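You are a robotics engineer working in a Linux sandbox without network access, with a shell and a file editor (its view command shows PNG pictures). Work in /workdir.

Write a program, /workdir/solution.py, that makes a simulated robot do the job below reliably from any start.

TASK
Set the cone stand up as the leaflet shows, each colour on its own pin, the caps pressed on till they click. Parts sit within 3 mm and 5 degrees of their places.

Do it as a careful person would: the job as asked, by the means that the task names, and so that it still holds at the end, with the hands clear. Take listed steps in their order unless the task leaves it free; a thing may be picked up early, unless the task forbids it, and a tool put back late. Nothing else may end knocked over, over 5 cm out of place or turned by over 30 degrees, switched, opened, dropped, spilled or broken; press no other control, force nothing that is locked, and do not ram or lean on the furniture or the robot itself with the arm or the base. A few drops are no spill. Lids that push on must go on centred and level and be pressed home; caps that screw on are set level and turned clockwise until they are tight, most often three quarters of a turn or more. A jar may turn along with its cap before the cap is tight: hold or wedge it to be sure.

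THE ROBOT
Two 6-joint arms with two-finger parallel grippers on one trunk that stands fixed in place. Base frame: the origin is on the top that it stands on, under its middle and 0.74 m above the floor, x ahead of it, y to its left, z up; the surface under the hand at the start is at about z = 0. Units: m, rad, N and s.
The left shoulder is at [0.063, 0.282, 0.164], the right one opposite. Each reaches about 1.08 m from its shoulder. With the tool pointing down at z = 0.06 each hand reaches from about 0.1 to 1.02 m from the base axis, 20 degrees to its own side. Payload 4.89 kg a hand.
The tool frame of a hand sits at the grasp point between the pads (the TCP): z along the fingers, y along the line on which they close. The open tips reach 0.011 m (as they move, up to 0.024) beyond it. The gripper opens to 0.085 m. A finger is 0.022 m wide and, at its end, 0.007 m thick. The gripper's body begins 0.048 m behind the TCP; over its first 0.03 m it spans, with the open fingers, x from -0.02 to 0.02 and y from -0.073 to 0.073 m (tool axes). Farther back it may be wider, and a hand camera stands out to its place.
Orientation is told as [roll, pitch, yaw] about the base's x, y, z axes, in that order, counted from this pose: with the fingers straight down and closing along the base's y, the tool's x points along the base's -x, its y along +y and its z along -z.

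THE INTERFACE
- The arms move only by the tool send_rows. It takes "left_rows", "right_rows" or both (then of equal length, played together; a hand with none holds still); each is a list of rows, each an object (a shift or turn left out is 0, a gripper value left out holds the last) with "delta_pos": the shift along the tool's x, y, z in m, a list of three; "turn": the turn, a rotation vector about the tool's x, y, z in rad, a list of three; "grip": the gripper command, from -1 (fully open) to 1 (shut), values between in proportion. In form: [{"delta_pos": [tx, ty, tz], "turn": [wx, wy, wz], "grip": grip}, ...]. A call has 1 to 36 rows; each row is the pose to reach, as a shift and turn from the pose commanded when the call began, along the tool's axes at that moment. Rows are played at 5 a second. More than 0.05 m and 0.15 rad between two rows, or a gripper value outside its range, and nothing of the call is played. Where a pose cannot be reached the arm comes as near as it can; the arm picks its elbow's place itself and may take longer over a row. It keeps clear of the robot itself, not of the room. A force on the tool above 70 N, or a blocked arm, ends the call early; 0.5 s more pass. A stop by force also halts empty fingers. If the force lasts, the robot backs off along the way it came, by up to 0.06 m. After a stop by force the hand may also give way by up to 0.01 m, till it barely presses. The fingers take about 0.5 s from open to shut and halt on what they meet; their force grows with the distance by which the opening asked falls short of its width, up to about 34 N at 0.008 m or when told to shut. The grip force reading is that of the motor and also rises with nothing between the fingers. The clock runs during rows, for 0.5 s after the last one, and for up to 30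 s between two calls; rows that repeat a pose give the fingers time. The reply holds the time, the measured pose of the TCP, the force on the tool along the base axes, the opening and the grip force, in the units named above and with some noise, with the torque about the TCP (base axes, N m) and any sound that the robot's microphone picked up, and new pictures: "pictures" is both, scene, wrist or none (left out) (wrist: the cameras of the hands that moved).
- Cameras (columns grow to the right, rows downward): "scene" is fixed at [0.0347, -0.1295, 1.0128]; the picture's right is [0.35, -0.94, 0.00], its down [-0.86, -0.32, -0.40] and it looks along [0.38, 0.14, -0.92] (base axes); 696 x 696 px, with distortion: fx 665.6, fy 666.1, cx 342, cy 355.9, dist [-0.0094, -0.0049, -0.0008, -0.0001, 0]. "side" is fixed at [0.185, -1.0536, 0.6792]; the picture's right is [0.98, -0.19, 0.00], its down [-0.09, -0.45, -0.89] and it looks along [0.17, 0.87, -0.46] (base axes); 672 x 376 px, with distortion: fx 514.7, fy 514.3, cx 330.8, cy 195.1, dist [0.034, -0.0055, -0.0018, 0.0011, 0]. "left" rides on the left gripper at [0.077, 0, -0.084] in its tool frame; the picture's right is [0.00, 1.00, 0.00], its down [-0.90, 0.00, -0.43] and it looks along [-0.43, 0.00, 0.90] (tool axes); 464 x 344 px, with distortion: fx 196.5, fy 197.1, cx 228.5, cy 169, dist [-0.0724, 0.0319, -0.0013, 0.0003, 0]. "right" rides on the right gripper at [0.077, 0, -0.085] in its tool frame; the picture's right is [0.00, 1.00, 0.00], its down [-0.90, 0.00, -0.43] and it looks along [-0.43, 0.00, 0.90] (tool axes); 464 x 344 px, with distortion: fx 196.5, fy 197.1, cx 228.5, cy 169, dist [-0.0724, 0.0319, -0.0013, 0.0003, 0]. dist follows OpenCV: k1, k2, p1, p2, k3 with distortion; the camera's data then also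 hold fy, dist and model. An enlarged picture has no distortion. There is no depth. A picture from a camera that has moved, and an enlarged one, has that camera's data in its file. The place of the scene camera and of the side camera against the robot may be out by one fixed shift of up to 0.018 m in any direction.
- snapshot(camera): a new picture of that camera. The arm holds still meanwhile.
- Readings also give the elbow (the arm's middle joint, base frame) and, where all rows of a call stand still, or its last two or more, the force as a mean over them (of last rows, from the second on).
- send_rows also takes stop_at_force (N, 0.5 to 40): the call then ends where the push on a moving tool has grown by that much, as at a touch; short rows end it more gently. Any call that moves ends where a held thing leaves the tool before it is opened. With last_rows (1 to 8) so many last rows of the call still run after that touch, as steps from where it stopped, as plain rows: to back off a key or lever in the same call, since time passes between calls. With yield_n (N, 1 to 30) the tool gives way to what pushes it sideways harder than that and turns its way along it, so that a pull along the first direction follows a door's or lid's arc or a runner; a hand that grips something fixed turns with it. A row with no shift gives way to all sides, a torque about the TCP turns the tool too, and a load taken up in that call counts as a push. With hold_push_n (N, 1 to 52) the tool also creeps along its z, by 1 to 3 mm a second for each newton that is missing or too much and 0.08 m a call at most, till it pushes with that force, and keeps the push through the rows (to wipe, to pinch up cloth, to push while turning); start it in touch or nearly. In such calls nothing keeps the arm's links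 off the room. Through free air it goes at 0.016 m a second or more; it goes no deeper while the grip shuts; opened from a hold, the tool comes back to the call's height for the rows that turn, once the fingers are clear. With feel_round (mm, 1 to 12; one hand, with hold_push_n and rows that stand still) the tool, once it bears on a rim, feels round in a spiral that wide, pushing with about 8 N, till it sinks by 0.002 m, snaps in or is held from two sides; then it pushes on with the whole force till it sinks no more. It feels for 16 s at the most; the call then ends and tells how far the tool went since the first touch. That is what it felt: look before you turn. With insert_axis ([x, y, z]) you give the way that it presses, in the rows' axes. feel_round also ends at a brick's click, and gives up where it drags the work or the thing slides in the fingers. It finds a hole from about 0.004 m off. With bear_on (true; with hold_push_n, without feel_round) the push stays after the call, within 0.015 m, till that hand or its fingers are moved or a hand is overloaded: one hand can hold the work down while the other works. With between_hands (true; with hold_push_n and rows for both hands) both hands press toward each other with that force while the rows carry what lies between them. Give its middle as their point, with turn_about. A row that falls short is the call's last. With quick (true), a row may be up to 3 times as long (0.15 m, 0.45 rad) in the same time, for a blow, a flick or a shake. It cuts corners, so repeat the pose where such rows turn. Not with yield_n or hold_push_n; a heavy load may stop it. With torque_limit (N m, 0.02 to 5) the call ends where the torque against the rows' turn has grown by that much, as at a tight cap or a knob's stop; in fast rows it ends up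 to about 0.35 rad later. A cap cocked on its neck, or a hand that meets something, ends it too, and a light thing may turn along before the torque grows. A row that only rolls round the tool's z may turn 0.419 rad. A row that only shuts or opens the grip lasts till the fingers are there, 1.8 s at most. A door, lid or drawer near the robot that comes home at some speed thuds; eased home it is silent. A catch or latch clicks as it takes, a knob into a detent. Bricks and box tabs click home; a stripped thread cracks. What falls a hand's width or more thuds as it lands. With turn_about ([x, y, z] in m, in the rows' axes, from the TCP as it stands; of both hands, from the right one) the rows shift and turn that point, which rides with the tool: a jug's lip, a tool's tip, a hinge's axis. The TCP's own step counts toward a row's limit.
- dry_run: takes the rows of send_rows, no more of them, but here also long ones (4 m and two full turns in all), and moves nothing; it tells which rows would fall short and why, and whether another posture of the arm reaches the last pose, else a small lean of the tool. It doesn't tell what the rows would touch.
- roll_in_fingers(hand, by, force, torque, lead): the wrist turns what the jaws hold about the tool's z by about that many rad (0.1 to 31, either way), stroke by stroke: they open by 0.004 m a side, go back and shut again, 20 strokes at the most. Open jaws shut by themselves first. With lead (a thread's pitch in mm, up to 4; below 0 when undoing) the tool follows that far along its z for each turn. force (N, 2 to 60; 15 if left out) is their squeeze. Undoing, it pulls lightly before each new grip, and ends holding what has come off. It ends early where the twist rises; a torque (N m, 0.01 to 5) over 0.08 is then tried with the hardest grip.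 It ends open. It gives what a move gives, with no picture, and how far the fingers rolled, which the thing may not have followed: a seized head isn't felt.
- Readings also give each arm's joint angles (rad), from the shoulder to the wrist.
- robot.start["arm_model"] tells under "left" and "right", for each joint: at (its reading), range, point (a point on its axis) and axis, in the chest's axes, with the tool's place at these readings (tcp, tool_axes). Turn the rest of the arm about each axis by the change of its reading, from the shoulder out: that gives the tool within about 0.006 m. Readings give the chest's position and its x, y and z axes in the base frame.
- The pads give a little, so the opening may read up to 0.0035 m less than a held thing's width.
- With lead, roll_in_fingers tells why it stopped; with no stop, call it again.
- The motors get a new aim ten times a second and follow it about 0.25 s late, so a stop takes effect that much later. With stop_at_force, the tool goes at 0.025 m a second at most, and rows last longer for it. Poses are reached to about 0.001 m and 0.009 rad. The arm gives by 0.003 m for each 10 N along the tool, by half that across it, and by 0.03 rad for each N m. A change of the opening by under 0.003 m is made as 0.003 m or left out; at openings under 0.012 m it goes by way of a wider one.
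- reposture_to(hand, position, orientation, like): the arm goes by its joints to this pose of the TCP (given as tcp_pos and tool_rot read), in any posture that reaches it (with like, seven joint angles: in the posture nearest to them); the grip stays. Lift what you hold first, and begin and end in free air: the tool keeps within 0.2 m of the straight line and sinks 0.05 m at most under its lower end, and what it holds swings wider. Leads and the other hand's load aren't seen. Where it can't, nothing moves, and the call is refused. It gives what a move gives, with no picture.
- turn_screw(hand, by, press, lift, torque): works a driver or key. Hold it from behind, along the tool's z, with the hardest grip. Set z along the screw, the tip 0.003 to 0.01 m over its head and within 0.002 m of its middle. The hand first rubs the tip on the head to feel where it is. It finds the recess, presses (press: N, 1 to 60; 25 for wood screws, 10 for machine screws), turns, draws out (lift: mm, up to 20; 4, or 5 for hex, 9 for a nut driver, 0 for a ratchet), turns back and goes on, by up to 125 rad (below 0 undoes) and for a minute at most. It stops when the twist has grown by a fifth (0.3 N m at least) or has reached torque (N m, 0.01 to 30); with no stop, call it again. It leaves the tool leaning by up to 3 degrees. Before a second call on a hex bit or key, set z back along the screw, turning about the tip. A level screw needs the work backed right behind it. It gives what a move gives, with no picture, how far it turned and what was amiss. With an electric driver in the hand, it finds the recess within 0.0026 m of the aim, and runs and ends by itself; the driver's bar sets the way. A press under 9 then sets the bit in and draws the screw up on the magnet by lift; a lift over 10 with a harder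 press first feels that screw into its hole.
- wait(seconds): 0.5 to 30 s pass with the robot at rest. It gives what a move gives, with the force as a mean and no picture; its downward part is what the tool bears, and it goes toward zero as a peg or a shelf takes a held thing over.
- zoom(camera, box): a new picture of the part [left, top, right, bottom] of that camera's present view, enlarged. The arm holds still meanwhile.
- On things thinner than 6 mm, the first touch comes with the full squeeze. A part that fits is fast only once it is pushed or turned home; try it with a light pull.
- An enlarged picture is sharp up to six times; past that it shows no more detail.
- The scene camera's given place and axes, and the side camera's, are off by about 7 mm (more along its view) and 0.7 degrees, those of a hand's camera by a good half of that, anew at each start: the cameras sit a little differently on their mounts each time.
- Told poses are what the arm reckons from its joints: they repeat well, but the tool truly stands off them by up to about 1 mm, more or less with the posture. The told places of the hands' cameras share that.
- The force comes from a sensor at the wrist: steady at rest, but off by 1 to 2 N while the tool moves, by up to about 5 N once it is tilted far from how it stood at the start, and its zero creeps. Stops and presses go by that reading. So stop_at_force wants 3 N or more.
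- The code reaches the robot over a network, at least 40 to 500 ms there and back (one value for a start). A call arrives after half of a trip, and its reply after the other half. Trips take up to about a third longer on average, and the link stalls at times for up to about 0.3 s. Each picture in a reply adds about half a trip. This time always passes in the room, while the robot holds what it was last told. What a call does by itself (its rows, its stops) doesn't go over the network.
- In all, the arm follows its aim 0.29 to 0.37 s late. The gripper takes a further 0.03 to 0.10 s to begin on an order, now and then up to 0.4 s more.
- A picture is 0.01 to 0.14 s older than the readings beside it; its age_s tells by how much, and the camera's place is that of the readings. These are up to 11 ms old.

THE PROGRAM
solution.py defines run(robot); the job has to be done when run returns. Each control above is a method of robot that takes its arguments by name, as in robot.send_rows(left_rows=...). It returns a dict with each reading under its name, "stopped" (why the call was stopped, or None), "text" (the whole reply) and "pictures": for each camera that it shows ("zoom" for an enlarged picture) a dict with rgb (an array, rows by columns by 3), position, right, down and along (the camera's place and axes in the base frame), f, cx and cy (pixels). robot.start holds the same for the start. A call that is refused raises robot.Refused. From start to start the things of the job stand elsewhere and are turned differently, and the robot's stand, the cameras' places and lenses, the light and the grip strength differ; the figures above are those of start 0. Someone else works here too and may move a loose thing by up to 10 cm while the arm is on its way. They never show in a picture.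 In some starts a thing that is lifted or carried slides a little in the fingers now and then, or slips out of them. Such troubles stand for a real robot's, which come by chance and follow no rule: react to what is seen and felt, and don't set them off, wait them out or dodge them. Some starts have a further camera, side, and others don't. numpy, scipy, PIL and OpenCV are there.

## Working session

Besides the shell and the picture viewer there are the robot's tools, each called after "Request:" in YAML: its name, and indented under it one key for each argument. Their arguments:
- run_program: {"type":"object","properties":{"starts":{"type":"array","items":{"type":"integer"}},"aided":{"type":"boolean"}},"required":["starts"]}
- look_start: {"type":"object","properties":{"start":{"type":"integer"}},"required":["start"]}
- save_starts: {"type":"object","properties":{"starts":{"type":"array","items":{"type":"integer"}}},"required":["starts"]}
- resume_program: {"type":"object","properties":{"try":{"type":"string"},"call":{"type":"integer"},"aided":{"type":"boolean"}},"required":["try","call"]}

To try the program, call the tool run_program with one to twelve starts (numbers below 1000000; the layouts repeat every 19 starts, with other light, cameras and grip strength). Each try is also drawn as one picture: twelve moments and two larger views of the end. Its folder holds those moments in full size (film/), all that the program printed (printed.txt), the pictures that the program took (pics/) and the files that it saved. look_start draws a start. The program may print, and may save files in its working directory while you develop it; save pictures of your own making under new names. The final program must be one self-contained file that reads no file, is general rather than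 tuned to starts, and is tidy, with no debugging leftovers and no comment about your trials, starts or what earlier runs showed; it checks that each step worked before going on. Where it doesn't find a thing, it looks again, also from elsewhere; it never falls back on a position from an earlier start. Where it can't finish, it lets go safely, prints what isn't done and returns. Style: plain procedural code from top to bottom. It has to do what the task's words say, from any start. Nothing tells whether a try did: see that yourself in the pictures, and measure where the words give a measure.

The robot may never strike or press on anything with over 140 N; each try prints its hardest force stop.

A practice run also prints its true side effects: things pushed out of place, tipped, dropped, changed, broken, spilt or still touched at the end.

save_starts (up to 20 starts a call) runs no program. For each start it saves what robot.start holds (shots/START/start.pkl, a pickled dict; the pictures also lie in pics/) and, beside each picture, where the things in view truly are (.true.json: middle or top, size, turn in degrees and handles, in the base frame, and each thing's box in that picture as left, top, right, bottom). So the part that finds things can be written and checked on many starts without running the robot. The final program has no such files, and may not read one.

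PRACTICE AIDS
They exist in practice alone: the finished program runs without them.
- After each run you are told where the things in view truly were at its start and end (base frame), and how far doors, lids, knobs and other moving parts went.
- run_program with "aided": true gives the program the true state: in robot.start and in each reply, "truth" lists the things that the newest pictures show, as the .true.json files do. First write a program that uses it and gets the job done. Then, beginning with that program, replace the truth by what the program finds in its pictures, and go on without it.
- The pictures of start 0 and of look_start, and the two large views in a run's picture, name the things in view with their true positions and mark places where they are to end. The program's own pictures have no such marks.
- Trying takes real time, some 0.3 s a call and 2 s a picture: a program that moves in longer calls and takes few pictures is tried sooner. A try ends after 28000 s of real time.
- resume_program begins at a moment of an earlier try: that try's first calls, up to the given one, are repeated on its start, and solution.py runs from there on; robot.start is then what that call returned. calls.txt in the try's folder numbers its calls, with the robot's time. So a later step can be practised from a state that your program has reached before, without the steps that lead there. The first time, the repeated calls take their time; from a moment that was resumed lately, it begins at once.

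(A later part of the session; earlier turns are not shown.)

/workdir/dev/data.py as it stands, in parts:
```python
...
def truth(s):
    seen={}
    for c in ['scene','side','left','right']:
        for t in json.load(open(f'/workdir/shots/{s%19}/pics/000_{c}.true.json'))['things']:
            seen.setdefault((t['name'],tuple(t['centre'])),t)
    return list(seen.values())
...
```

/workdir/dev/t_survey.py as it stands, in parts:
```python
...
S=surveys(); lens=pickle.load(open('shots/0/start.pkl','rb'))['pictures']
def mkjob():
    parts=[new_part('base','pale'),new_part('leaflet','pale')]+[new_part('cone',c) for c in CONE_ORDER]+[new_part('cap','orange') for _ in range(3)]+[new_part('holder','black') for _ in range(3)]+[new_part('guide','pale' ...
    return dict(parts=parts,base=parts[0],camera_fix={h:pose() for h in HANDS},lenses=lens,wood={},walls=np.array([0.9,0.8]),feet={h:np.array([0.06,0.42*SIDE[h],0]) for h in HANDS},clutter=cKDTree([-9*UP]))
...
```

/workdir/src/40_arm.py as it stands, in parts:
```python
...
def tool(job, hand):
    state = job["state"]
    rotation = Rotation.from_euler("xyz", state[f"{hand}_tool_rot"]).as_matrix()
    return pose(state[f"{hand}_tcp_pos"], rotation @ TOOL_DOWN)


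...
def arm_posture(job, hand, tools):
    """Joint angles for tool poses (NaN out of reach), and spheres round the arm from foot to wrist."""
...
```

```bash
cd /workdir && cat src/50_vision.py src/55_search.py
```

```text
# ---------------------------------------------------------------- pictures

CAMERA_MOUNT = pose((0.077, 0, -0.0843), np.array([[0, -0.9028, -0.4301], [1, 0, 0], [0, -0.4301, 0.9028]]))

# Log of red and of blue over green, counted from the table's wood: lowest and highest.
TINTS = {"wood": ((-0.10, -0.14), (0.09, 0.11)), "grey": ((-0.36, 0.13), (-0.06, 0.48)),
         "orange": ((0.13, -1.4), (0.62, -0.04)), "red": ((0.45, 0.0), (1.6, 0.6)),
         "teal": ((-1.8, 0.0), (-0.5, 0.6)), "yellow": ((-0.22, -1.7), (0.13, -0.38))}


def camera_pose(job, picture):
    return picture["told"] @ job["camera_fix"][picture["hand"]]


def project(job, picture, points):
    """Pixels and depths of points."""
    local = place(inverse(camera_pose(job, picture)), points)
    depth = local[..., 2]
    return local[..., :2] / np.maximum(depth, 0.005)[..., None] * picture["f"] + picture["centre"], depth


def on_plane(job, picture, pixels, height):
    """Where the rays through pixels meet a level plane."""
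    camera = camera_pose(job, picture)
    slopes = (np.asarray(pixels, float) - picture["centre"]) / picture["f"]
    rays = np.concatenate([slopes, np.ones_like(slopes[..., :1])], axis=-1) @ camera[:3, :3].T
    return camera[:3, 3] + rays * ((height - camera[2, 3]) / np.minimum(rays[..., 2:], -1e-3))


def look_up(job, picture, image, points):
    """The values of an image at points of the room; 0 outside it."""
    pixels, depth = project(job, picture, points)
    columns, rows = np.moveaxis(np.round(pixels).astype(int), -1, 0)
    inside = (depth > 0.02) & (columns >= 0) & (columns < image.shape[1]) & (rows >= 0) & (rows < image.shape[0])
    return np.where(inside, image[rows * inside, columns * inside], 0)


def read_picture(job, hand, shot):
    """A picture together with where the robot stood when it was taken."""
    left, _, right = np.linalg.svd(np.c_[shot["right"], shot["down"], shot["along"]])
    rgb = np.asarray(shot["rgb"], np.float32)
    load = load_of(job, hand)
    screens = [(gripper_model(opening_of(job, hand)), tool(job, hand))]
    own, other = standing_spheres(job, hand), standing_spheres(job, OTHER[hand])
    return {"hand": hand, "told": pose(shot["position"], left @ right), "f": shot["f"],
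            "centre": np.array([shot["cx"], shot["cy"]]), "rgb": rgb,
            "smooth": cv2.GaussianBlur(22 * np.sqrt(rgb + 10), (0, 0), 0.8),
            "screens": screens, "load": load, "load_pose": load and load["pose"],
            "arms": (np.vstack([own[0][:WRIST_SPHERES - 3], other[0]]), np.r_[own[1][:WRIST_SPHERES - 3], other[1]])}


def photograph(job, hand, points=None, margin=0.012):
    """A picture by a hand's camera: of all it sees, or enlarged to show some points."""
    lens = job["lenses"][hand]
    size = np.array(lens["rgb"].shape[1::-1])
    low, high = np.zeros(2), size
    if points is not None:
        local = place(inverse(tool(job, hand) @ CAMERA_MOUNT @ job["camera_fix"][hand]), np.atleast_2d(points))
        depth = local[:, 2:].clip(0.03)
        rays = np.c_[(local[:, :2] / depth).clip(-1.4, 1.4), np.ones(len(local))]
        matrix = np.array([[lens["f"], 0, lens["cx"]], [0, lens.get("fy", lens["f"]), lens["cy"]], [0, 0, 1]])
        pixels = cv2.projectPoints(rays, np.zeros(3), np.zeros(3), matrix, np.asarray(lens.get("dist", [0.0] * 5), float))[0][:, 0]
        pad = margin * lens["f"] / depth
        low, high = (pixels - pad).min(axis=0).clip(0, size), (pixels + pad).max(axis=0).clip(0, size)
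        half = size / 2 * np.clip(((high - low) / size).max(), 1 / 6, 1)
        middle = ((low + high) / 2).clip(half, size - half)
        low, high = middle - half, middle + half
    reply = job["robot"].zoom(camera=hand, box=[int(round(value)) for value in (*low, *high)])
    return read_picture(job, hand, reply["pictures"]["zoom"])


def portrait(job, hand, part, margin=0.012):
    return photograph(job, hand, place(part["pose"], corners_of(part["model"])), margin)


def fill_hull(job, picture, mask, points):
    pixels, depth = project(job, picture, points)
    if depth.max() > 0.005:
        hull = cv2.convexHull(np.round(pixels.clip(-4000, 4000) * 4).astype(np.int32))
        cv2.fillConvexPoly(mask, hull, 1, cv2.LINE_8, 2)


def silhouette(job, picture, model, at, grow=0.0):
    mask = np.zeros(picture["rgb"].shape[:2], np.uint8)
    for shape in solids(model):
        corners = shape["corners"] + grow * np.sign(np.round(shape["corners"] - shape["corners"].mean(axis=0), 6))
        fill_hull(job, picture, mask, place(at, corners))
    return mask > 0


def robot_mask(job, picture):
    """The pixels that show the robot."""
    if "robot" not in picture:
        mask = np.zeros(picture["rgb"].shape[:2], np.uint8)
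        eye = camera_pose(job, picture)[:3, 3]
        circle = ring(1, 1)[0]
        for centre, radius in zip(*picture["arms"]):
            if project(job, picture, centre)[1] > radius:
                fill_hull(job, picture, mask, centre + 1.05 * radius * circle @ aligning(UP, unit(centre - eye)).T)
        mask = (mask > 0) | silhouette(job, picture, POST[:4], pose(), 0.003)
        picture["robot"] = mask | silhouette(job, picture, *picture["screens"][0], 0.003)
    return picture["robot"]


def taken_mask(job, picture, without=()):
    """The pixels that show the robot or a thing whose place is known."""
    mask = robot_mask(job, picture).copy()
    for part in known(job, without):
        at = picture["load_pose"] if part is picture["load"] else part["pose"]
        mask |= silhouette(job, picture, part["model"], at, 0.003)
    return mask


def table_mask(job, picture):
    """The pixels whose rays end on the table, ahead of the robot and short of the walls."""
    rows, columns = np.indices(picture["rgb"].shape[:2])
    ground = on_plane(job, picture, np.dstack([columns, rows]), 0.0)
    return (ground[..., 0] > -0.06) & np.all(ground[..., :2] < job["walls"], axis=-1) & (ground[..., 1] > -1.5)


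def colours(job, picture):
    """Masks of the colours in a picture, judged against the table's wood."""
    if "colours" not in picture:
        logs = np.log(cv2.GaussianBlur(picture["rgb"], (0, 0), 0.8) + 6)
        tint = np.dstack([logs[..., 0] - logs[..., 1], logs[..., 2] - logs[..., 1], logs[..., 1]])
        wood = job["wood"].get(picture["hand"])
        if picture["f"] < job["lenses"][picture["hand"]]["f"] * 1.3 or wood is None:
            samples = tint[table_mask(job, picture) & ~robot_mask(job, picture)][::7]
            wood = np.array([0.18, -0.33, 4.6]) if wood is None else wood
            for width in (0.2, 0.12, 0.08):
                close = samples[np.linalg.norm(samples[:, :2] - wood[:2], axis=1) < width]
                wood = np.median(close, axis=0) if len(close) > 300 else wood
            job["wood"][picture["hand"]] = wood
        tint -= wood
        masks = {name: np.all((tint[..., :2] > low) & (tint[..., :2] < high), axis=-1)
                 for name, (low, high) in TINTS.items()}
        masks["black"] = masks["grey"] & (tint[..., 2] < -0.3)
        masks["pale"] = masks["grey"] & (tint[..., 2] > -0.55)
        picture["colours"] = masks
    return picture["colours"]


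# ---------------------------------------------------------------- matching a model's edges

ON_TABLE = np.array([0.02, 0.02, 0.0005, 0.002, 0.002, 0.3])
UNBOUND = np.array([0.01, 0.01, 0.01, 0.2, 0.2, 0.2])
CAMERA_DOUBT = np.array([0.004, 0.004, 0.004, 0.007, 0.007, 0.007])


def visible_edges(job, picture, part, at):
    """Points of a part's edges that are in plain view, with their pixels and normals there."""
    eye = camera_pose(job, picture)[:3, 3]
    step = 5 * np.linalg.norm(eye - middle_of(part, at)) / picture["f"]
    points, tangents = model_edges(part["model"], place(inverse(at), eye), step)
    points, tangents = place(at, points), tangents @ at[:3, :3].T
    pixels, depth = project(job, picture, points)
    keep = (depth > 0.03) & np.all((pixels > 4) & (pixels < np.array(picture["rgb"].shape[1::-1]) - 5), axis=1)
    screens = picture["screens"] + [(other["model"], picture["load_pose"] if other is picture["load"] else other["pose"])
                                    for other in known(job, [part])]
    for model, frame in screens:
        if keep.any():
            back = inverse(frame)
            local_eye, local = place(back, eye), place(back, points[keep])
            corners = 1000 * corners_of(model)
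            close = hidden_by([box(corners.min(axis=0), corners.max(axis=0))], local_eye, local, 0.001)
            keep[np.flatnonzero(keep)[close]] = ~hidden_by(model, local_eye, local[close], 0.001)
    points, pixels = points[keep], pixels[keep]
    along = unit(project(job, picture, points + 1e-4 * tangents[keep])[0] - pixels)
    return points, pixels, np.c_[-along[:, 1], along[:, 0]]


def nearest_edges(picture, pixels, normals, reach):
    """Along each normal: the offset in pixels of the likeliest edge within reach, and how clear it is."""
    offsets = np.arange(-reach - 1.5, reach + 1.6, 0.5)
    line = pixels[:, None] + offsets[None, :, None] * normals[:, None]
    sideways = np.c_[-normals[:, 1], normals[:, 0]][:, None]
    profile = sum(cv2.remap(picture["smooth"], (line + shift * sideways).astype(np.float32), None,
                            cv2.INTER_LINEAR, borderMode=cv2.BORDER_REPLICATE) for shift in range(-2, 3)) / 5
    slope, offsets = np.linalg.norm(profile[:, 4:] - profile[:, :-4], axis=2), offsets[2:-2]
    peaks = (slope[:, 1:-1] >= slope[:, :-2]) & (slope[:, 1:-1] > slope[:, 2:])
    merit = peaks * slope[:, 1:-1].clip(0, 40) * np.exp(-1.1 * (offsets[1:-1] / reach) ** 2)
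    rows, best = np.arange(len(pixels)), merit.argmax(axis=1) + 1
    before, strength, after = (slope[rows, best + shift] for shift in (-1, 0, 1))
    fraction = (0.5 * (before - after) / np.minimum(before - 2 * strength + after, -1e-6)).clip(-1, 1)
    return offsets[best] + 0.5 * fraction, ((strength - 4) / 16).clip(0, 1) * (merit.max(axis=1) > 0)


def edge_equations(job, picture, part, at, reach):
    """Per edge point: how it moves with the part and with the camera, its offset, weight and tolerance."""
    points, pixels, normals = visible_edges(job, picture, part, at)
    if len(points) < 6:
        return np.zeros((0, 16))
    camera = camera_pose(job, picture)
    local = place(inverse(camera), points)
    span = float(np.clip(reach * picture["f"] / np.median(local[:, 2]), 2.5, 40))
    offsets, clarity = nearest_edges(picture, pixels, normals, span)
    push = np.c_[normals, -np.sum(normals * local[:, :2], axis=1) / local[:, 2]] * picture["f"] / local[:, 2:]
    in_room = push @ camera[:3, :3].T
    share = min(1.0, 80 / len(points))
    return np.c_[in_room, np.cross(points - middle_of(part, at), in_room), -push, -np.cross(local, push),
                 offsets, clarity, np.full(len(points), share), np.full(len(points), max(0.9, span / 3))]


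def fit(job, part, pictures, start, freedom, reach, calibrate=False):
    """Moves a part's model onto the edges in pictures; gives its pose and the share of edges found.

    freedom holds the expected error of the start along and about the base's axes. With calibrate,
    the place of the camera on its hand is corrected as well.
    """
    doubt = np.r_[freedom, CAMERA_DOUBT * calibrate]
    at, moved, support = start, np.zeros(12), 0.0
    for width in np.r_[reach, np.geomspace(reach, 0.0005, 6), 0.0005]:
        rows = np.vstack([edge_equations(job, picture, part, at, width) for picture in pictures])
        if len(rows) < 12:
            return start, 0.0
        slopes, (offsets, clarity, share, tolerance) = rows[:, :12] * doubt, rows[:, 12:].T
        step = np.zeros(12)
        for _ in range(6):
            misses = offsets - slopes @ step
            weights = clarity * share / (1 + (misses / tolerance) ** 2) ** 2
            step = np.linalg.solve(slopes.T @ (slopes * weights[:, None]) + np.eye(12),
                                   slopes.T @ (weights * offsets) - moved)
        moved += step
        step = step * doubt
        pivot = middle_of(part, at)
        at = pose(pivot) @ nudge(step[:6]) @ pose(-pivot) @ at
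        job["camera_fix"][pictures[0]["hand"]] = job["camera_fix"][pictures[0]["hand"]] @ nudge(step[6:])
        support = float(np.mean((np.abs(misses) < 1.2) * np.minimum(1, 4 * clarity)))
    return at, support


def likeness(job, part, pictures, at):
    """How well a part's outline and its colour agree in pictures, and how much of it is in view."""
    hits = misses = seen = 0.0
    for picture in pictures:
        body = silhouette(job, picture, part["model"], at)
        if not body.any():
            continue
        free = ~taken_mask(job, picture, [part])
        masks = colours(job, picture)
        rim = silhouette(job, picture, part["model"], at, 0.008) & ~body & free
        pixels = project(job, picture, place(at, corners_of(part["model"])))[0]
        framed = np.mean(np.all((pixels >= 0) & (pixels < body.shape[::-1]), axis=1))
        own = masks[part["colour"]]
        spared = masks["grey"] if part["kind"] == "cone" else False
        hits += np.sum(body & free & own) / body.sum()
        misses += (np.sum(body & free & ~own & ~spared) + np.sum(rim & own)) / body.sum()
        seen = max(seen, framed * np.sum(body & free) / body.sum())
    return hits / (hits + misses + 0.02), seen


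# ---------------------------------------------------------------- finding things

MAP_STEP = 0.003
MAP_X, MAP_Y = np.arange(-0.05, 0.9, MAP_STEP), np.arange(-0.7, 0.8, MAP_STEP)

# Length, width and height of the flat pale top by which a part is found.
SLABS = {"base": (0.25, 0.13, 0.018), "guide": (0.19, 0.025, 0.028), "mast": (0.25, 0.012, 0.012),
         "leaflet": (0.42, 0.19, 0.0)}


def ground_share(job, pictures, images, masks, height):
    """A map of a level plane: of the pictures that show each spot, the share in which it is marked."""
    spots = np.stack(np.meshgrid(MAP_X, MAP_Y, [height], indexing="ij"), axis=-1)[:, :, 0]
    votes = np.array([look_up(job, picture, mask * (1 + image), spots)
                      for picture, image, mask in zip(pictures, images, masks)])
    seen = (votes > 0).sum(axis=0)
    return ((votes == 2).sum(axis=0) / np.maximum(seen, 1)).astype(np.float32), seen > 0


def find_walls(job, pictures):
    """The table ends at the walls ahead and on the left."""
    wood, _ = ground_share(job, pictures, [colours(job, p)["wood"] for p in pictures],
                           [~robot_mask(job, p) for p in pictures], 0.0)
    table = cv2.morphologyEx((wood > 0.3).astype(np.uint8), cv2.MORPH_OPEN, np.ones((9, 9), np.uint8))
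    rows, columns = np.flatnonzero(table.sum(axis=1) > 30), np.flatnonzero(table.sum(axis=0) > 30)
    if len(rows) and len(columns):
        job["walls"] = np.array([MAP_X[rows[-1]], MAP_Y[columns[-1]]])


def slab_guesses(job, part, pictures, allowed):
    """Places and directions where a pale oblong of a part's size stands out from the table."""
    length, width, height = SLABS[part["kind"]]
    free = [~taken_mask(job, picture, [part]) & table_mask(job, picture) for picture in pictures]
    if part["kind"] == "leaflet":
        wood, seen = ground_share(job, pictures, [colours(job, p)["wood"] for p in pictures], free, height)
        share = (wood == 0).astype(np.float32)
    else:
        share, seen = ground_share(job, pictures, [colours(job, p)["pale"] for p in pictures], free, height)
    signed = np.where(seen, 2 * share - 1, 0).astype(np.float32)
    span = np.arange(-int(0.6 * np.hypot(length, width) / MAP_STEP), int(0.6 * np.hypot(length, width) / MAP_STEP) + 1)
    x, y = np.meshgrid(span * MAP_STEP, span * MAP_STEP, indexing="ij")
    best, best_yaw = np.full(signed.shape, -2.0), np.zeros(signed.shape)
    for yaw in np.radians(np.arange(0, 180, 2 if width < 0.02 else 4)):
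        outside = np.maximum(np.abs(x * np.cos(yaw) + y * np.sin(yaw)) - length / 2,
                             np.abs(y * np.cos(yaw) - x * np.sin(yaw)) - width / 2)
        inner, rim = outside <= 0, (outside > 0.002) & (outside < 0.011)
        score = cv2.filter2D(signed, -1, (inner / inner.sum() - rim / rim.sum()).astype(np.float32) / 2,
                             borderType=cv2.BORDER_CONSTANT)
        best_yaw[score > best] = yaw
        best = np.maximum(best, score)
    spots = np.stack(np.meshgrid(MAP_X, MAP_Y, indexing="ij"), axis=-1)
    best[~allowed(spots)] = -2
    for _ in range(2):
        peak = np.unravel_index(best.argmax(), best.shape)
        if best[peak] > 0.35:
            yield (*spots[peak], best_yaw[peak])
        best[np.linalg.norm(spots - spots[peak], axis=-1) < 0.06] = -2


def blob_guesses(job, part, pictures, allowed):
    """Places and directions of patches of a part's colour that have about its size."""
    guesses = []
    for picture in pictures:
        mask = colours(job, picture)[part["colour"]] & ~taken_mask(job, picture, [part])
        mask = cv2.morphologyEx(mask.astype(np.uint8), cv2.MORPH_OPEN, np.ones((3, 3), np.uint8))
        for outline in cv2.findContours(mask, cv2.RETR_EXTERNAL, cv2.CHAIN_APPROX_NONE)[0]:
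            moments = cv2.moments(outline)
            if moments["m00"] < 25:
                continue
            pixel = np.array([moments["m10"], moments["m01"]]) / moments["m00"]
            spot = on_plane(job, picture, pixel, MIDDLES[part["kind"]][2])
            if not allowed(spot[:2]):
                continue
            usual = silhouette(job, picture, part["model"], flat_pose(*spot[:2]) @ RESTS[part["kind"]][0]).sum()
            if 0.3 < moments["m00"] / max(usual, 1) < 3:
                guesses.append((abs(np.log(moments["m00"] / usual)), picture, pixel, outline[:, 0]))
    return [guess[1:] for guess in sorted(guesses, key=lambda guess: guess[0])]


def starting_poses(job, part, pictures, allowed, rests):
    """Poses from which to start matching a part's model."""
    if part["kind"] in SLABS:
        for (x, y, yaw), rest, flip in itertools.product(slab_guesses(job, part, pictures, allowed), rests, (0, np.pi)):
            yield flat_pose(x, y, yaw + flip) @ rest
        return
    tried = []
    for picture, pixel, outline in blob_guesses(job, part, pictures, allowed):
        for index, rest in enumerate(rests):
            spot = on_plane(job, picture, pixel, middle_of(part, rest)[2])
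            if any(index == done and np.linalg.norm(spot - other) < 0.008 for done, other in tried):
                continue
            tried.append((index, spot))
            longest = heading(np.linalg.svd(on_plane(job, picture, outline, spot[2]) - spot, full_matrices=False)[2][0])
            turns = 1 if abs(rest[2, 2]) > 0.99 else 2 if part["kind"] == "cone" else 8
            for yaw in longest + 2 * np.pi * np.arange(turns) / turns:
                yield flat_pose(spot[0], spot[1], yaw) @ rest


def search(job, part, pictures, near=None, within=0.13, fallen=False):
    """Looks for a part in pictures, anywhere on the table or near a place; gives its pose or None."""
    def allowed(spots):
        on_table = np.all(spots < job["walls"], axis=-1) & (spots[..., 0] > -0.04) & (spots[..., 1] > -0.62)
        return on_table if near is None else on_table & (np.linalg.norm(spots - near[:2], axis=-1) < within)

    rests = RESTS[part["kind"]] if fallen else RESTS[part["kind"]][:1]
    best, best_score = None, 0.0
    for start in starting_poses(job, part, pictures, allowed, rests):
        if likeness(job, part, pictures, start)[0] < 0.25:
            continue
        at, support = fit(job, part, pictures, start, ON_TABLE, 0.025 if part["kind"] == "leaflet" else 0.008)
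        alike, seen = likeness(job, part, pictures, at)
        if alike > 0.5 and seen > 0.4 and support > 0.35 and alike * support > best_score:
            best, best_score = at, alike * support
    return best


def find_clutter(job, pictures):
    """Marks the room taken by other things: spots through which no picture sees the table."""
    spots = np.stack(np.meshgrid(np.arange(0.0, job["walls"][0], 0.01), np.arange(-0.8, job["walls"][1], 0.01),
                                 np.arange(0.015, 0.29, 0.015), indexing="ij"), axis=-1).reshape(-1, 3)
    clear, filled = np.zeros(len(spots), bool), np.zeros(len(spots), int)
    for picture in pictures:
        usable = table_mask(job, picture) & ~taken_mask(job, picture)
        other = (usable & ~colours(job, picture)["wood"]).astype(np.uint8)
        other = cv2.dilate(cv2.morphologyEx(other, cv2.MORPH_OPEN, np.ones((3, 3), np.uint8)), np.ones((5, 5), np.uint8))
        votes = look_up(job, picture, usable * (1 + other), spots)
        clear |= votes == 1
        filled += votes == 2
    spots = spots[~clear & (filled >= 2)]
    for part in known(job):
        spots = spots[distance_to(part["model"], place(inverse(part["pose"]), spots)) > 0.025]
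    job["clutter"] = cKDTree(np.vstack([spots, -9 * UP]))
```

```bash
cd /workdir && cat dev/load.py dev/t_survey.py dev/data.py dev/sheet.py dev/mini.py; cat solution.py; nproc; free -g
```

```text
import glob,sys,pickle,time
sys.path.insert(0,'/workdir/dev')
for _f in sorted(glob.glob('/workdir/src/*.py')): exec(compile(open(_f).read(),_f,'exec'))
from data import *
from sheet import sheet
exec(open('/workdir/dev/load.py').read())
S=surveys(); lens=pickle.load(open('shots/0/start.pkl','rb'))['pictures']
def mkjob():
    parts=[new_part('base','pale'),new_part('leaflet','pale')]+[new_part('cone',c) for c in CONE_ORDER]+[new_part('cap','orange') for _ in range(3)]+[new_part('holder','black') for _ in range(3)]+[new_part('guide','pale'),new_part('mast','pale')]
    return dict(parts=parts,base=parts[0],camera_fix={h:pose() for h in HANDS},lenses=lens,wood={},walls=np.array([0.9,0.8]),feet={h:np.array([0.06,0.42*SIDE[h],0]) for h in HANDS},clutter=cKDTree([-9*UP]))
if __name__=='__main__':
  out=[]
  for s in [int(a) for a in sys.argv[1:]] or S:
    t0=time.time(); job=mkjob(); pics=[]
    for z in S[s][0][1:]:
        job['state']=z['reading']; pics.append(read_picture(job,z['cam'],z))
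    find_walls(job,pics); line=f"{s} walls {job['walls'].round(3)} "
    T=truth(s)
    for part in job['parts']:
        at=search(job,part,pics)
        if at is None: line+=f" {name_of(part)} MISSING"; continue
        part['pose']=at
        if part['kind']=='base':
            for h in HANDS:
                fit(job,part,[p for p in pics if p['hand']==h],at,ON_TABLE,0.008,True)
            part['pose']=at=fit(job,part,pics,at,ON_TABLE,0.004)[0]
        c=(at@inverse(RESTS[part['kind']][0]))[:2,3]
        key={'cone':part['colour'],'base':'stand base','cap':'cone cap'}.get(part['kind'],part['kind'])
        tt=min([t for t in T if key in t['name']],key=lambda t:np.linalg.norm(c-t['centre'][:2])); d=np.linalg.norm(c-tt['centre'][:2])
        sup=fit(job,part,pics,at,ON_TABLE,0.002)[1]; al,se=likeness(job,part,pics,at)
        line+=f" {part['kind'][:3]} {d*1e3:.0f}/{sup*100:.0f}/{al*100:.0f}"
        if part['kind']=='base' and abs(wrap(heading(at[:3,0])-np.radians(tt['yaw'])))>0.05: line+=' FLIPPED'
    find_clutter(job,pics); D=job['clutter'].data
    print(line,'clutter',len(D),(D[:,1]>-0.3).sum()-1,f'{time.time()-t0:.0f}s',flush=True)
    im=np.zeros((300,400,3),np.uint8)
    for p in D[np.argsort(D[:,2])]: cv2.circle(im,(int((0.75-p[1])*260),int((0.9-p[0])*260)),2,(int(p[2]*850),255-int(max(p[2],0)*850),80),-1)
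    for t in T: cv2.circle(im,(int((0.75-t['centre'][1])*260),int((0.9-t['centre'][0])*260)),3,(255,255,255),1)
    out.append(im)
  p=pics[2]; m=colours(job,p); im=p['rgb'].astype(np.uint8).copy(); im[taken_mask(job,p)]//=2; out.append(im)
  im=np.zeros_like(im)
  for k,c in dict(wood=(120,90,50),pale=(255,255,255),black=(0,0,255),orange=(255,128,0),red=(255,0,0),teal=(0,200,200),yellow=(255,255,0)).items(): im[m[k]]=c
  out.append(im); sheet(out[-12:],4,'view/a.png',(400,300))
import json,pickle,glob,re,numpy as np
def truth(s):
    seen={}
    for c in ['scene','side','left','right']:
        for t in json.load(open(f'/workdir/shots/{s%19}/pics/000_{c}.true.json'))['things']:
            seen.setdefault((t['name'],tuple(t['centre'])),t)
    return list(seen.values())
def surveys():
    out={}
    for f in sorted(glob.glob('/workdir/runs/00[78]_start*/log.pkl')):
        out[int(re.search(r'start(\d+)',f).group(1))]=pickle.load(open(f,'rb'))
    return dict(sorted(out.items()))
import pickle,sys,cv2,numpy as np
def sheet(ims,cols,path,size=(464,348)):
    ims=[cv2.resize(i,size,interpolation=cv2.INTER_AREA) for i in ims]
    while len(ims)%cols: ims.append(np.zeros_like(ims[0]))
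    cv2.imwrite(path,np.vstack([np.hstack(ims[i:i+cols]) for i in range(0,len(ims),cols)])[:,:,::-1])
if __name__=='__main__':
    L=pickle.load(open(sys.argv[1],'rb'))
    idx=[int(x) for x in sys.argv[2].split(',')]
    sheet([L[i]['rgb'] for i in idx],3,'view/a.png')
import numpy as np, cv2, pickle
from scipy.spatial.transform import Rotation as Rot
R0 = np.diag([-1., 1., -1.])
S = {}
LOG = []
def pose(R, p):
    T = np.eye(4); T[:3,:3]=R; T[:3,3]=p; return T
def rv(v): return Rot.from_rotvec(v).as_matrix()
def tool(hand):
    r=S['r']
    return pose(Rot.from_euler('xyz', r[hand+'_tool_rot']).as_matrix()@R0, r[hand+'_tcp_pos'])
def ori(yaw, tilt=0.):
    return rv([0,0,np.radians(yaw)])@R0@rv([0,np.radians(tilt),0])
def move(hand, T, step=0.04, turn=0.12, grip=None, **kw):
    C=S['cmd'][hand]
    D=np.linalg.inv(C)@T
    w=Rot.from_matrix(D[:3,:3]).as_rotvec(); d=D[:3,3]
    n=int(max(1,np.ceil(np.linalg.norm(d)/step),np.ceil(np.linalg.norm(w)/turn)))
    rows=[{'delta_pos':list(d*(i+1)/n),'turn':list(w*(i+1)/n)} for i in range(n)]
    if grip is not None:
        for x in rows: x['grip']=grip
    r=S['robot'].send_rows(**{hand+'_rows':rows},**kw); S['r']=r
    S['cmd'][hand]=T if not r['stopped'] else tool(hand)
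    M=tool(hand)
    print(hand,'err mm',np.round((M[:3,3]-T[:3,3])*1e3,1),'mrad',np.round(Rot.from_matrix(M[:3,:3]@T[:3,:3].T).as_rotvec()*1e3,1),r['stopped'],r[hand+'_force'],r[hand+'_gripper_width'],[ (k,r[k]) for k in r if k.startswith('sound') or 'short' in k])
    return r
def grip(hand,w):
    r=S['robot'].send_rows(**{hand+'_rows':[{'grip':float(np.clip(1-w/0.0425,-1,1))}]}); S['r']=r
    print('grip',r[hand+'_gripper_width'],r[hand+'_gripper_force']); return r
CAM=pose(np.array([[0,-0.9028,-0.4301],[1,0,0],[0,-0.4301,0.9028]]),[0.077,0,-0.084])
def zoom(cam, p, radius, tag=''):
    pic=S['robot'].start['pictures'][cam]
    if cam in('left','right'): C=tool(cam)@CAM
    else: C=pose(np.c_[pic['right'],pic['down'],pic['along']],pic['position'])
    q=(np.linalg.inv(C)@np.r_[p,1])[:3]
    uv=cv2.projectPoints(q[None],np.zeros(3),np.zeros(3),np.array([[pic['f'],0,pic['cx']],[0,pic['fy'],pic['cy']],[0,0,1]]),np.array(pic['dist']))[0].ravel()
    h=radius/q[2]*pic['f']
    H,W=pic['rgb'].shape[:2]
    box=[int(max(0,uv[0]-h)),int(max(0,uv[1]-h)),int(min(W,uv[0]+h)),int(min(H,uv[1]+h))]
    try:
        z=S['robot'].zoom(camera=cam,box=box)['pictures']['zoom']
    except Exception as e:
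        print('zoom fail',box,e); return
    z=dict(z); z['tag']=tag; z['cam']=cam
    if cam in('left','right'): z['tool']=tool(cam)
    LOG.append(z); return z
def look(hand,p,yaw,tilt,dist):
    R=ori(yaw,tilt); a=R@CAM[:3,:3]@np.array([0,-0.15,1.0])
    T=pose(R,np.array(p)-a*dist-R@CAM[:3,3]); return move(hand,T)
def init(robot):
    S['robot']=robot; S['r']=robot.start; S['cmd']={h:tool(h) for h in('left','right')}
def save(): pickle.dump(LOG,open('log.pkl','wb'))
import numpy as np, cv2, pickle
from scipy.spatial.transform import Rotation as Rot
R0 = np.diag([-1., 1., -1.])
S = {}
LOG = []
def pose(R, p):
    T = np.eye(4); T[:3,:3]=R; T[:3,3]=p; return T
def rv(v): return Rot.from_rotvec(v).as_matrix()
def tool(hand):
    r=S['r']
    return pose(Rot.from_euler('xyz', r[hand+'_tool_rot']).as_matrix()@R0, r[hand+'_tcp_pos'])
def ori(yaw, tilt=0.):
    return rv([0,0,np.radians(yaw)])@R0@rv([0,np.radians(tilt),0])
def move(hand, T, step=0.04, turn=0.12, grip=None, **kw):
    C=S['cmd'][hand]
    D=np.linalg.inv(C)@T
    w=Rot.from_matrix(D[:3,:3]).as_rotvec(); d=D[:3,3]
    n=int(max(1,np.ceil(np.linalg.norm(d)/step),np.ceil(np.linalg.norm(w)/turn)))
    rows=[{'delta_pos':list(d*(i+1)/n),'turn':list(w*(i+1)/n)} for i in range(n)]
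    if grip is not None:
        for x in rows: x['grip']=grip
    r=S['robot'].send_rows(**{hand+'_rows':rows},**kw); S['r']=r
    S['cmd'][hand]=T if not r['stopped'] else tool(hand)
    M=tool(hand)
    if r["stopped"] or np.linalg.norm(M[:3,3]-T[:3,3])>0.004: print(r["text"])
    return r
def grip(hand,w):
    r=S['robot'].send_rows(**{hand+'_rows':[{'grip':float(np.clip(1-w/0.0425,-1,1))}]}); S['r']=r
    print('grip',r[hand+'_gripper_width'],r[hand+'_gripper_force']); return r
CAM=pose(np.array([[0,-0.9028,-0.4301],[1,0,0],[0,-0.4301,0.9028]]),[0.077,0,-0.084])
def zoom(cam, p, radius, tag=''):
    pic=S['robot'].start['pictures'][cam]
    if cam in('left','right'): C=tool(cam)@CAM
    else: C=pose(np.c_[pic['right'],pic['down'],pic['along']],pic['position'])
    q=(np.linalg.inv(C)@np.r_[p,1])[:3]
    uv=cv2.projectPoints(q[None],np.zeros(3),np.zeros(3),np.array([[pic['f'],0,pic['cx']],[0,pic['fy'],pic['cy']],[0,0,1]]),np.array(pic['dist']))[0].ravel()
    h=radius/q[2]*pic['f']
    H,W=pic['rgb'].shape[:2]
    box=[int(max(0,uv[0]-h)),int(max(0,uv[1]-h)),int(min(W,uv[0]+h)),int(min(H,uv[1]+h))]
    try:
        z=S['robot'].zoom(camera=cam,box=box)['pictures']['zoom']
    except Exception as e:
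        print('zoom fail',box,e); return
    z=dict(z); z['tag']=tag; z['cam']=cam
    if cam in('left','right'): z['tool']=tool(cam)
    LOG.append(z); return z
def look(hand,p,yaw,tilt,dist):
    R=ori(yaw,tilt); a=R@CAM[:3,:3]@np.array([0,-0.15,1.0])
    T=pose(R,np.array(p)-a*dist-R@CAM[:3,3]); return move(hand,T)
def init(robot):
    S['robot']=robot; S['r']=robot.start; S['cmd']={h:tool(h) for h in('left','right')}
def save(): pickle.dump(LOG,open('log.pkl','wb'))
def run(robot):
    init(robot)
    def whole(cam):
        z=dict(robot.zoom(camera=cam,box=[0,0,464,344] if cam!='scene' else [0,0,696,696])['pictures']['zoom']); z['cam']=cam; z['tag']='whole'
        z['reading']={k:v for k,v in S['r'].items() if k not in('pictures','text')}; LOG.append(z)
    def cam_at(hand,p,yaw,lean):
        R=ori(yaw,lean); move(hand,pose(R,np.array(p)-R@CAM[:3,3]))
    for h,s in(('left',1),('right',-1)):
        T=tool(h); T[2,3]=0.38; T[0,3]-=0.02; move(h,T)
        move(h,pose(ori(0),[0.42,0.29*s,0.42]))
    whole('scene')
    for h,s in(('left',1),('right',-1)):
        cam_at(h,[0.38,0.27*s,0.5],0,-5); whole(h)
        cam_at(h,[0.36,0.27*s,0.5],0,25); whole(h)
        cam_at(h,[0.32,0.05*s,0.5],-30*s,25); whole(h)
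        cam_at(h,[0.40,0.05*s,0.5],0,-5); whole(h)
        move(h,pose(ori(0),[0.42,0.29*s,0.42]))
    pickle.dump((LOG,robot.start['arm_model']),open('log.pkl','wb'))
2
               total        used        free      shared  buff/cache   available
Mem:               3           0           3           0           0           3
Swap:              0           0           0
```

View /workdir/start0/pics/000_scene.png

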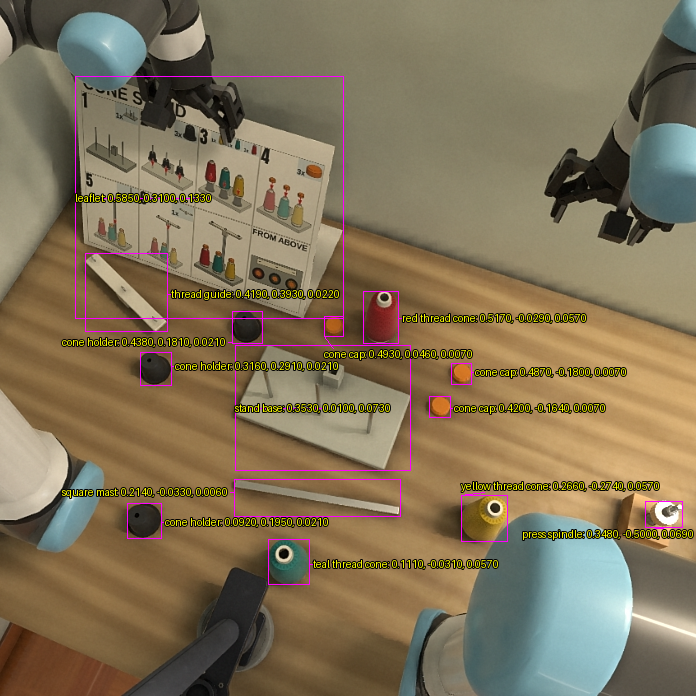

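View /workdir/start0/pics/000_side.png

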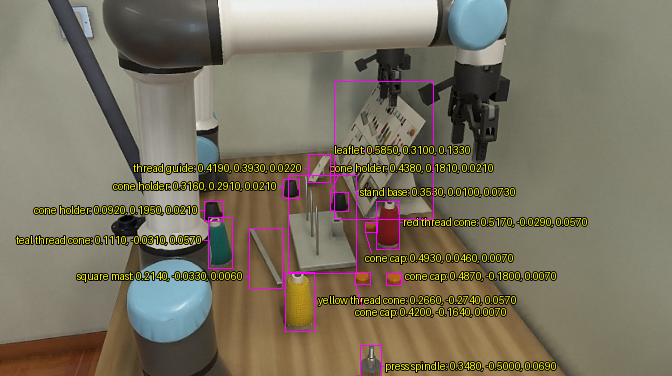

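```bash
cd /workdir && python3 - <<'E'
import sys; sys.path.insert(0,'dev')
from data import *
for s in range(19):
    T=truth(s)
    print(s,' '.join(f"{t['name'].replace('cone','c').replace('stand ','').replace(' ','')[:8]}({t['centre'][0]:.2f},{t['centre'][1]:.2f}{(','+str(int(t['yaw']))) if 'base' in t['name'] or 'leaflet' in t['name'] else ''})" for t in T))
print(truth(0)[0])
E
```

```text
0 base(0.35,0.01,-90) cholder(0.09,0.20) redthrea(0.52,-0.03) cholder(0.32,0.29) tealthre(0.11,-0.03) cholder(0.44,0.18) yellowth(0.27,-0.27) squarema(0.21,-0.03) threadgu(0.42,0.39) ccap(0.49,0.05) ccap(0.49,-0.18) ccap(0.42,-0.16) leaflet(0.58,0.31,-90) pressspi(0.35,-0.50)
1 base(0.36,0.00,-91) cholder(0.39,0.21) redthrea(0.55,-0.12) cholder(0.18,0.21) tealthre(0.10,0.02) cholder(0.48,0.00) yellowth(0.24,-0.23) squarema(0.23,-0.01) threadgu(0.38,0.40) ccap(0.03,-0.24) ccap(0.13,0.13) ccap(0.34,-0.41) leaflet(0.58,0.31,-90) pressspi(0.35,-0.50) pressfra(0.36,-0.66) punchdie(0.24,-0.46)
2 base(0.36,0.01,-81) cholder(0.29,0.34) redthrea(0.40,-0.20) cholder(0.38,0.31) tealthre(0.60,-0.22) cholder(0.17,0.09) yellowth(0.53,-0.07) squarema(0.25,0.04) threadgu(0.47,0.26) ccap(0.21,-0.24) ccap(0.30,-0.38) ccap(0.47,-0.29) leaflet(0.61,0.27,-88) pressspi(0.40,-0.50)
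3 base(0.40,-0.04,-90) cholder(0.18,-0.02) redthrea(0.55,-0.14) cholder(0.34,0.19) tealthre(0.16,0.11) cholder(0.58,-0.04) yellowth(0.33,-0.38) squarema(0.25,0.06) threadgu(0.30,0.31) ccap(0.42,-0.36) ccap(0.12,-0.22) ccap(0.30,-0.20) leaflet(0.60,0.24,-87) pressspi(0.40,-0.55) pressfra(0.41,-0.71) punchdie(0.29,-0.51)
4 base(0.35,0.06,-90) cholder(0.17,0.31) redthrea(0.13,-0.24) cholder(0.11,-0.03) tealthre(0.33,-0.32) cholder(0.55,0.05) yellowth(0.41,-0.18) squarema(0.20,0.14) threadgu(0.34,0.25) ccap(0.22,-0.09) ccap(0.32,-0.17) ccap(0.48,0.00) leaflet(0.58,0.36,-90) pressspi(0.35,-0.45) punchdie(0.24,-0.41) cupdie(0.24,-0.48)
5 base(0.45,-0.08,9) cholder(0.34,0.12) redthrea(0.47,-0.38) cholder(0.38,0.23) tealthre(0.14,-0.20) cholder(0.25,0.23) yellowth(0.28,-0.27) squarema(0.22,0.03) threadgu(0.47,0.14) ccap(0.38,-0.24) ccap(0.45,-0.23) ccap(0.57,-0.23) leaflet(0.61,0.31,-91) pressspi(0.40,-0.55) pressfra(0.41,-0.71)
6 base(0.32,0.01,-177) cholder(0.06,0.13) redthrea(0.27,-0.26) cholder(0.22,0.35) tealthre(0.46,-0.14) cholder(0.21,0.14) yellowth(0.07,-0.10) squarema(0.14,0.14) threadgu(0.35,0.26) ccap(0.17,-0.15) ccap(0.11,-0.29) ccap(0.17,-0.28) leaflet(0.52,0.40,-93)
7 base(0.40,-0.05,-104) cholder(0.24,0.25) redthrea(0.45,-0.33) cholder(0.39,0.26) tealthre(0.12,-0.22) cholder(0.14,-0.02) yellowth(0.49,-0.24) squarema(0.25,-0.03) threadgu(0.48,0.21) ccap(0.45,-0.42) ccap(0.61,-0.10) ccap(0.27,-0.26) leaflet(0.61,0.32,-89) punchdie(0.29,-0.51) pressspi(0.40,-0.55)
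8 base(0.35,0.01,-90) cholder(0.47,0.04) redthrea(0.13,-0.05) cholder(0.18,0.26) tealthre(0.37,-0.34) cholder(0.30,0.26) yellowth(0.32,-0.22) squarema(0.22,0.08) threadgu(0.40,0.29) ccap(0.24,-0.14) ccap(0.48,-0.13) ccap(0.12,0.15) leaflet(0.58,0.31,-90) pressspi(0.35,-0.50)
9 base(0.36,0.07,-83) cholder(0.37,0.29) redthrea(0.17,-0.15) cholder(0.34,0.45) tealthre(0.19,0.16) cholder(0.54,0.06) yellowth(0.49,-0.15) squarema(0.26,0.09) threadgu(0.46,0.37) ccap(0.27,-0.22) ccap(0.07,-0.18) ccap(0.45,-0.23) leaflet(0.61,0.35,-91) pressspi(0.40,-0.45)
10 base(0.35,-0.05,-86) cholder(0.10,-0.04) redthrea(0.30,-0.39) cholder(0.32,0.32) tealthre(0.20,-0.20) cholder(0.51,-0.01) yellowth(0.60,-0.11) squarema(0.18,0.07) threadgu(0.41,0.26) ccap(0.43,-0.23) ccap(0.40,-0.32) ccap(0.10,-0.30) leaflet(0.58,0.26,-90) pressspi(0.35,-0.55)
11 base(0.35,-0.08,-91) cholder(0.16,0.24) redthrea(0.21,-0.43) cholder(0.35,0.25) tealthre(0.31,-0.32) cholder(0.35,0.17) yellowth(0.16,-0.05) squarema(0.24,-0.00) threadgu(0.46,0.18) ccap(0.10,-0.21) ccap(0.42,-0.35) ccap(0.17,-0.16) leaflet(0.61,0.29,-89) pressspi(0.40,-0.55)
12 base(0.33,0.03,-74) cholder(0.11,0.18) redthrea(0.14,-0.24) cholder(0.20,0.22) tealthre(0.49,-0.07) cholder(0.23,0.34) yellowth(0.47,-0.26) squarema(0.20,0.04) threadgu(0.41,0.30) ccap(0.14,0.07) ccap(0.37,-0.16) ccap(0.10,-0.02) leaflet(0.58,0.31,-90) pressspi(0.35,-0.50)
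13 base(0.39,-0.00,-84) cholder(0.33,0.40) redthrea(0.52,-0.31) cholder(0.19,0.33) tealthre(0.15,-0.14) cholder(0.39,0.24) yellowth(0.55,-0.20) squarema(0.23,0.08) threadgu(0.47,0.27) ccap(0.34,-0.32) ccap(0.55,-0.02) ccap(0.18,-0.27) leaflet(0.61,0.32,-90) pressspi(0.40,-0.50) pressfra(0.41,-0.66)
14 base(0.56,-0.08,168) cholder(0.28,0.16) redthrea(0.23,-0.25) cholder(0.40,0.27) tealthre(0.38,-0.18) cholder(0.30,0.01) yellowth(0.41,-0.29) squarema(0.22,-0.03) threadgu(0.42,0.11) ccap(0.29,-0.07) ccap(0.56,-0.28) ccap(0.28,0.08) leaflet(0.62,0.30,-91)
15 base(0.41,0.02,-97) cholder(0.36,0.24) redthrea(0.39,-0.29) cholder(0.18,0.26) tealthre(0.17,0.05) cholder(0.57,-0.02) yellowth(0.43,-0.19) squarema(0.25,0.10) threadgu(0.29,0.37) ccap(0.29,0.07) ccap(0.34,-0.16) ccap(0.57,-0.13) leaflet(0.61,0.41,-94) pressspi(0.40,-0.45) punchdie(0.29,-0.41)
16 base(0.40,0.12,1) cholder(0.22,0.33) redthrea(0.35,-0.15) cholder(0.36,0.27) tealthre(0.24,-0.04) cholder(0.08,0.10) yellowth(0.21,-0.15) squarema(0.21,0.13) threadgu(0.43,0.32) ccap(0.33,-0.24) ccap(0.51,-0.05) ccap(0.39,-0.05) leaflet(0.57,0.44,-93) pressspi(0.35,-0.40)
17 base(0.36,-0.02,-90) cholder(0.37,0.32) redthrea(0.17,-0.04) cholder(0.29,0.16) tealthre(0.28,-0.40) cholder(0.51,-0.11) yellowth(0.54,-0.20) squarema(0.24,-0.03) threadgu(0.48,0.22) ccap(0.22,0.16) ccap(0.19,-0.22) ccap(0.33,-0.30) leaflet(0.64,0.26,-90)
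18 base(0.36,0.07,-83) cholder(0.23,0.35) redthrea(0.46,-0.22) cholder(0.34,0.37) tealthre(0.18,0.19) cholder(0.40,0.29) yellowth(0.50,-0.10) squarema(0.25,0.10) threadgu(0.47,0.36) ccap(0.29,-0.11) ccap(0.11,0.08) ccap(0.31,-0.33) leaflet(0.63,0.34,-90) pressspi(0.40,-0.45) punchdie(0.29,-0.41)
{'name': 'stand base', 'centre': [0.353, 0.01, 0.073], 'size': [0.25, 0.13, 0.146], 'yaw': -90.0, 'tilt': 0, 'foot_top_z': [0.0, 0.146], 'box': [235, 345, 410, 470]}
```

```bash
cd /workdir && cat > dev/t_ik.py <<'E'
exec(open('/workdir/dev/t_survey.py').read().split("if __name__")[0])
np.set_printoptions(precision=3,suppress=True,linewidth=160)
for s in list(S)[:3]:
    job=mkjob(); am=S[s][1]
    print(s,[np.round(am[h]['point'][0] if 'point' in am[h] else am[h]['joints'][0]['point'],4) for h in HANDS])
    for z in S[s][0][1::3]:
        job['state']=z['reading']; h=z['cam']
        q=arm_posture(job,h,tool(job,h)[None])[0][0]
        print(h,q,z['reading'][h+'_joint angles'],z['reading'][h+'_elbow'])
print(am['left'])
print([np.round(S[s][1]['left']['point'][0] if 'point' in S[s][1]['left'] else S[s][1]['left']['joints'][0]['point'],3).tolist() for s in S])
print([np.round(S[s][0][0]['reading']['chest position'],3).tolist() for s in S])
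print(S[s][0][0]['reading'].keys())
E
python3 dev/t_ik.py
```

```text
1 [array([0.06, 0.42, 0.  ]), array([ 0.06, -0.42,  0.  ])]
left [-0.042 -0.223  1.595  1.456  1.567 -0.042] [0.044, -0.223, 0.0, 1.595, 1.456, 1.576, 0.044] [-0.0339, 0.4171, 0.579]
left [-0.494  0.105  1.286  1.469  1.531 -0.491] [0.496, 0.105, 0.0, 1.286, 1.47, 1.611, 0.49] [0.096, 0.3931, 0.5871]
right [0.627 0.212 1.17  0.944 1.531 0.093] [0.627, 0.211, 0.0, 1.171, 0.944, 1.531, 0.094] [0.1279, -0.3619, 0.5801]
3 [array([0.06, 0.42, 0.  ]), array([ 0.06, -0.42,  0.  ])]
left [-0.041 -0.224  1.596  1.456  1.569 -0.043] [0.042, -0.223, 0.0, 1.597, 1.456, 1.574, 0.044] [-0.034, 0.4171, 0.5781]
left [-0.497  0.106  1.285  1.467  1.526 -0.493] [0.496, 0.106, 0.0, 1.285, 1.464, 1.614, 0.492] [0.0962, 0.3921, 0.5867]
right [0.626 0.208 1.174 0.944 1.529 0.09 ] [0.627, 0.208, 0.0, 1.175, 0.946, 1.531, 0.089] [0.127, -0.3631, 0.5801]
4 [array([0.06, 0.42, 0.  ]), array([ 0.06, -0.42,  0.  ])]
left [-0.04  -0.221  1.594  1.453  1.569 -0.042] [0.04, -0.222, 0.0, 1.593, 1.452, 1.573, 0.042] [-0.0341, 0.4171, 0.5789]
left [-0.492  0.107  1.284  1.466  1.534 -0.492] [0.492, 0.106, 0.0, 1.283, 1.464, 1.607, 0.492] [0.097, 0.392, 0.587]
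right [0.627 0.207 1.176 0.948 1.528 0.093] [0.627, 0.208, 0.0, 1.176, 0.949, 1.529, 0.094] [0.1269, -0.363, 0.58]
{'at': [0.21398, 0.06405, 0.0, 1.70135, 1.76435, 1.57149, 0.21468], 'range': [[-2.96706, 2.96706], [-1.65806, 1.95477], [0.0, 0.0], [0.03491, 2.86234], [-1.15192, 4.76475], [-2.96706, 2.96706], [-3.05433, 3.05433]], 'point': [[0.06, 0.42, 0.0], [0.0307, 0.2851, 0.0], [0.0307, 0.2851, 0.0], [0.0851, 0.4074, 0.4242], [0.461, 0.3257, 0.3484], [0.434, 0.2016, 0.3484], [0.5316, 0.1805, 0.2483]], 'axis': [[0.0, 0.0, -1.0], [0.2123, 0.9772, 0.0], [0.0, 0.0, 0.0], [0.2123, 0.9772, 0.0], [-0.2123, -0.9772, 0.0], [0.9772, -0.2123, -0.0009], [0.0008, -0.0009, 1.0]], 'slides': [False, False, False, False, False, False, False], 'tcp': [0.5315, 0.1806, 0.1062], 'tool_axes': [[-1.0, -0.0008, 0.0008], [-0.0008, 1.0, 0.0009], [-0.0008, 0.0009, -1.0]]}
[[0.06, 0.42, 0.0], [0.06, 0.42, 0.0], [0.06, 0.42, 0.0], [0.06, 0.42, 0.0], [0.06, 0.42, 0.0], [0.06, 0.42, 0.0], [0.06, 0.42, 0.0], [0.06, 0.42, 0.0], [0.06, 0.42, 0.0], [0.06, 0.42, 0.0], [0.06, 0.42, 0.0], [0.06, 0.42, 0.0], [0.06, 0.42, 0.0], [0.06, 0.42, 0.0], [0.06, 0.42, 0.0], [0.06, 0.42, 0.0], [0.06, 0.42, 0.0], [0.06, 0.42, 0.0]]
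[[0.0, 0.0, 0.164], [-0.0, 0.0, 0.164], [-0.0, -0.0, 0.164], [0.0, -0.0, 0.164], [0.0, -0.0, 0.164], [-0.0, -0.0, 0.164], [0.0, 0.0, 0.164], [0.0, -0.0, 0.164], [0.0, -0.0, 0.164], [-0.0, -0.0, 0.164], [-0.0, -0.0, 0.164], [0.0, 0.0, 0.164], [0.0, -0.0, 0.164], [0.0, 0.0, 0.164], [0.0, -0.0, 0.164], [0.0, 0.0, 0.164], [-0.0, -0.0, 0.164], [0.0, 0.0, 0.164]]
dict_keys(['stopped', 'clock', 'left_tcp_pos', 'left_tool_rot', 'left_force', 'left_ft_torque', 'left_gripper_width', 'left_gripper_force', 'left_joint angles', 'left_elbow', 'right_tcp_pos', 'right_tool_rot', 'right_force', 'right_ft_torque', 'right_gripper_width', 'right_gripper_force', 'right_joint angles', 'right_elbow', "right joints allow a turn about the tool's z of", 'chest position', 'chest axes'])
```

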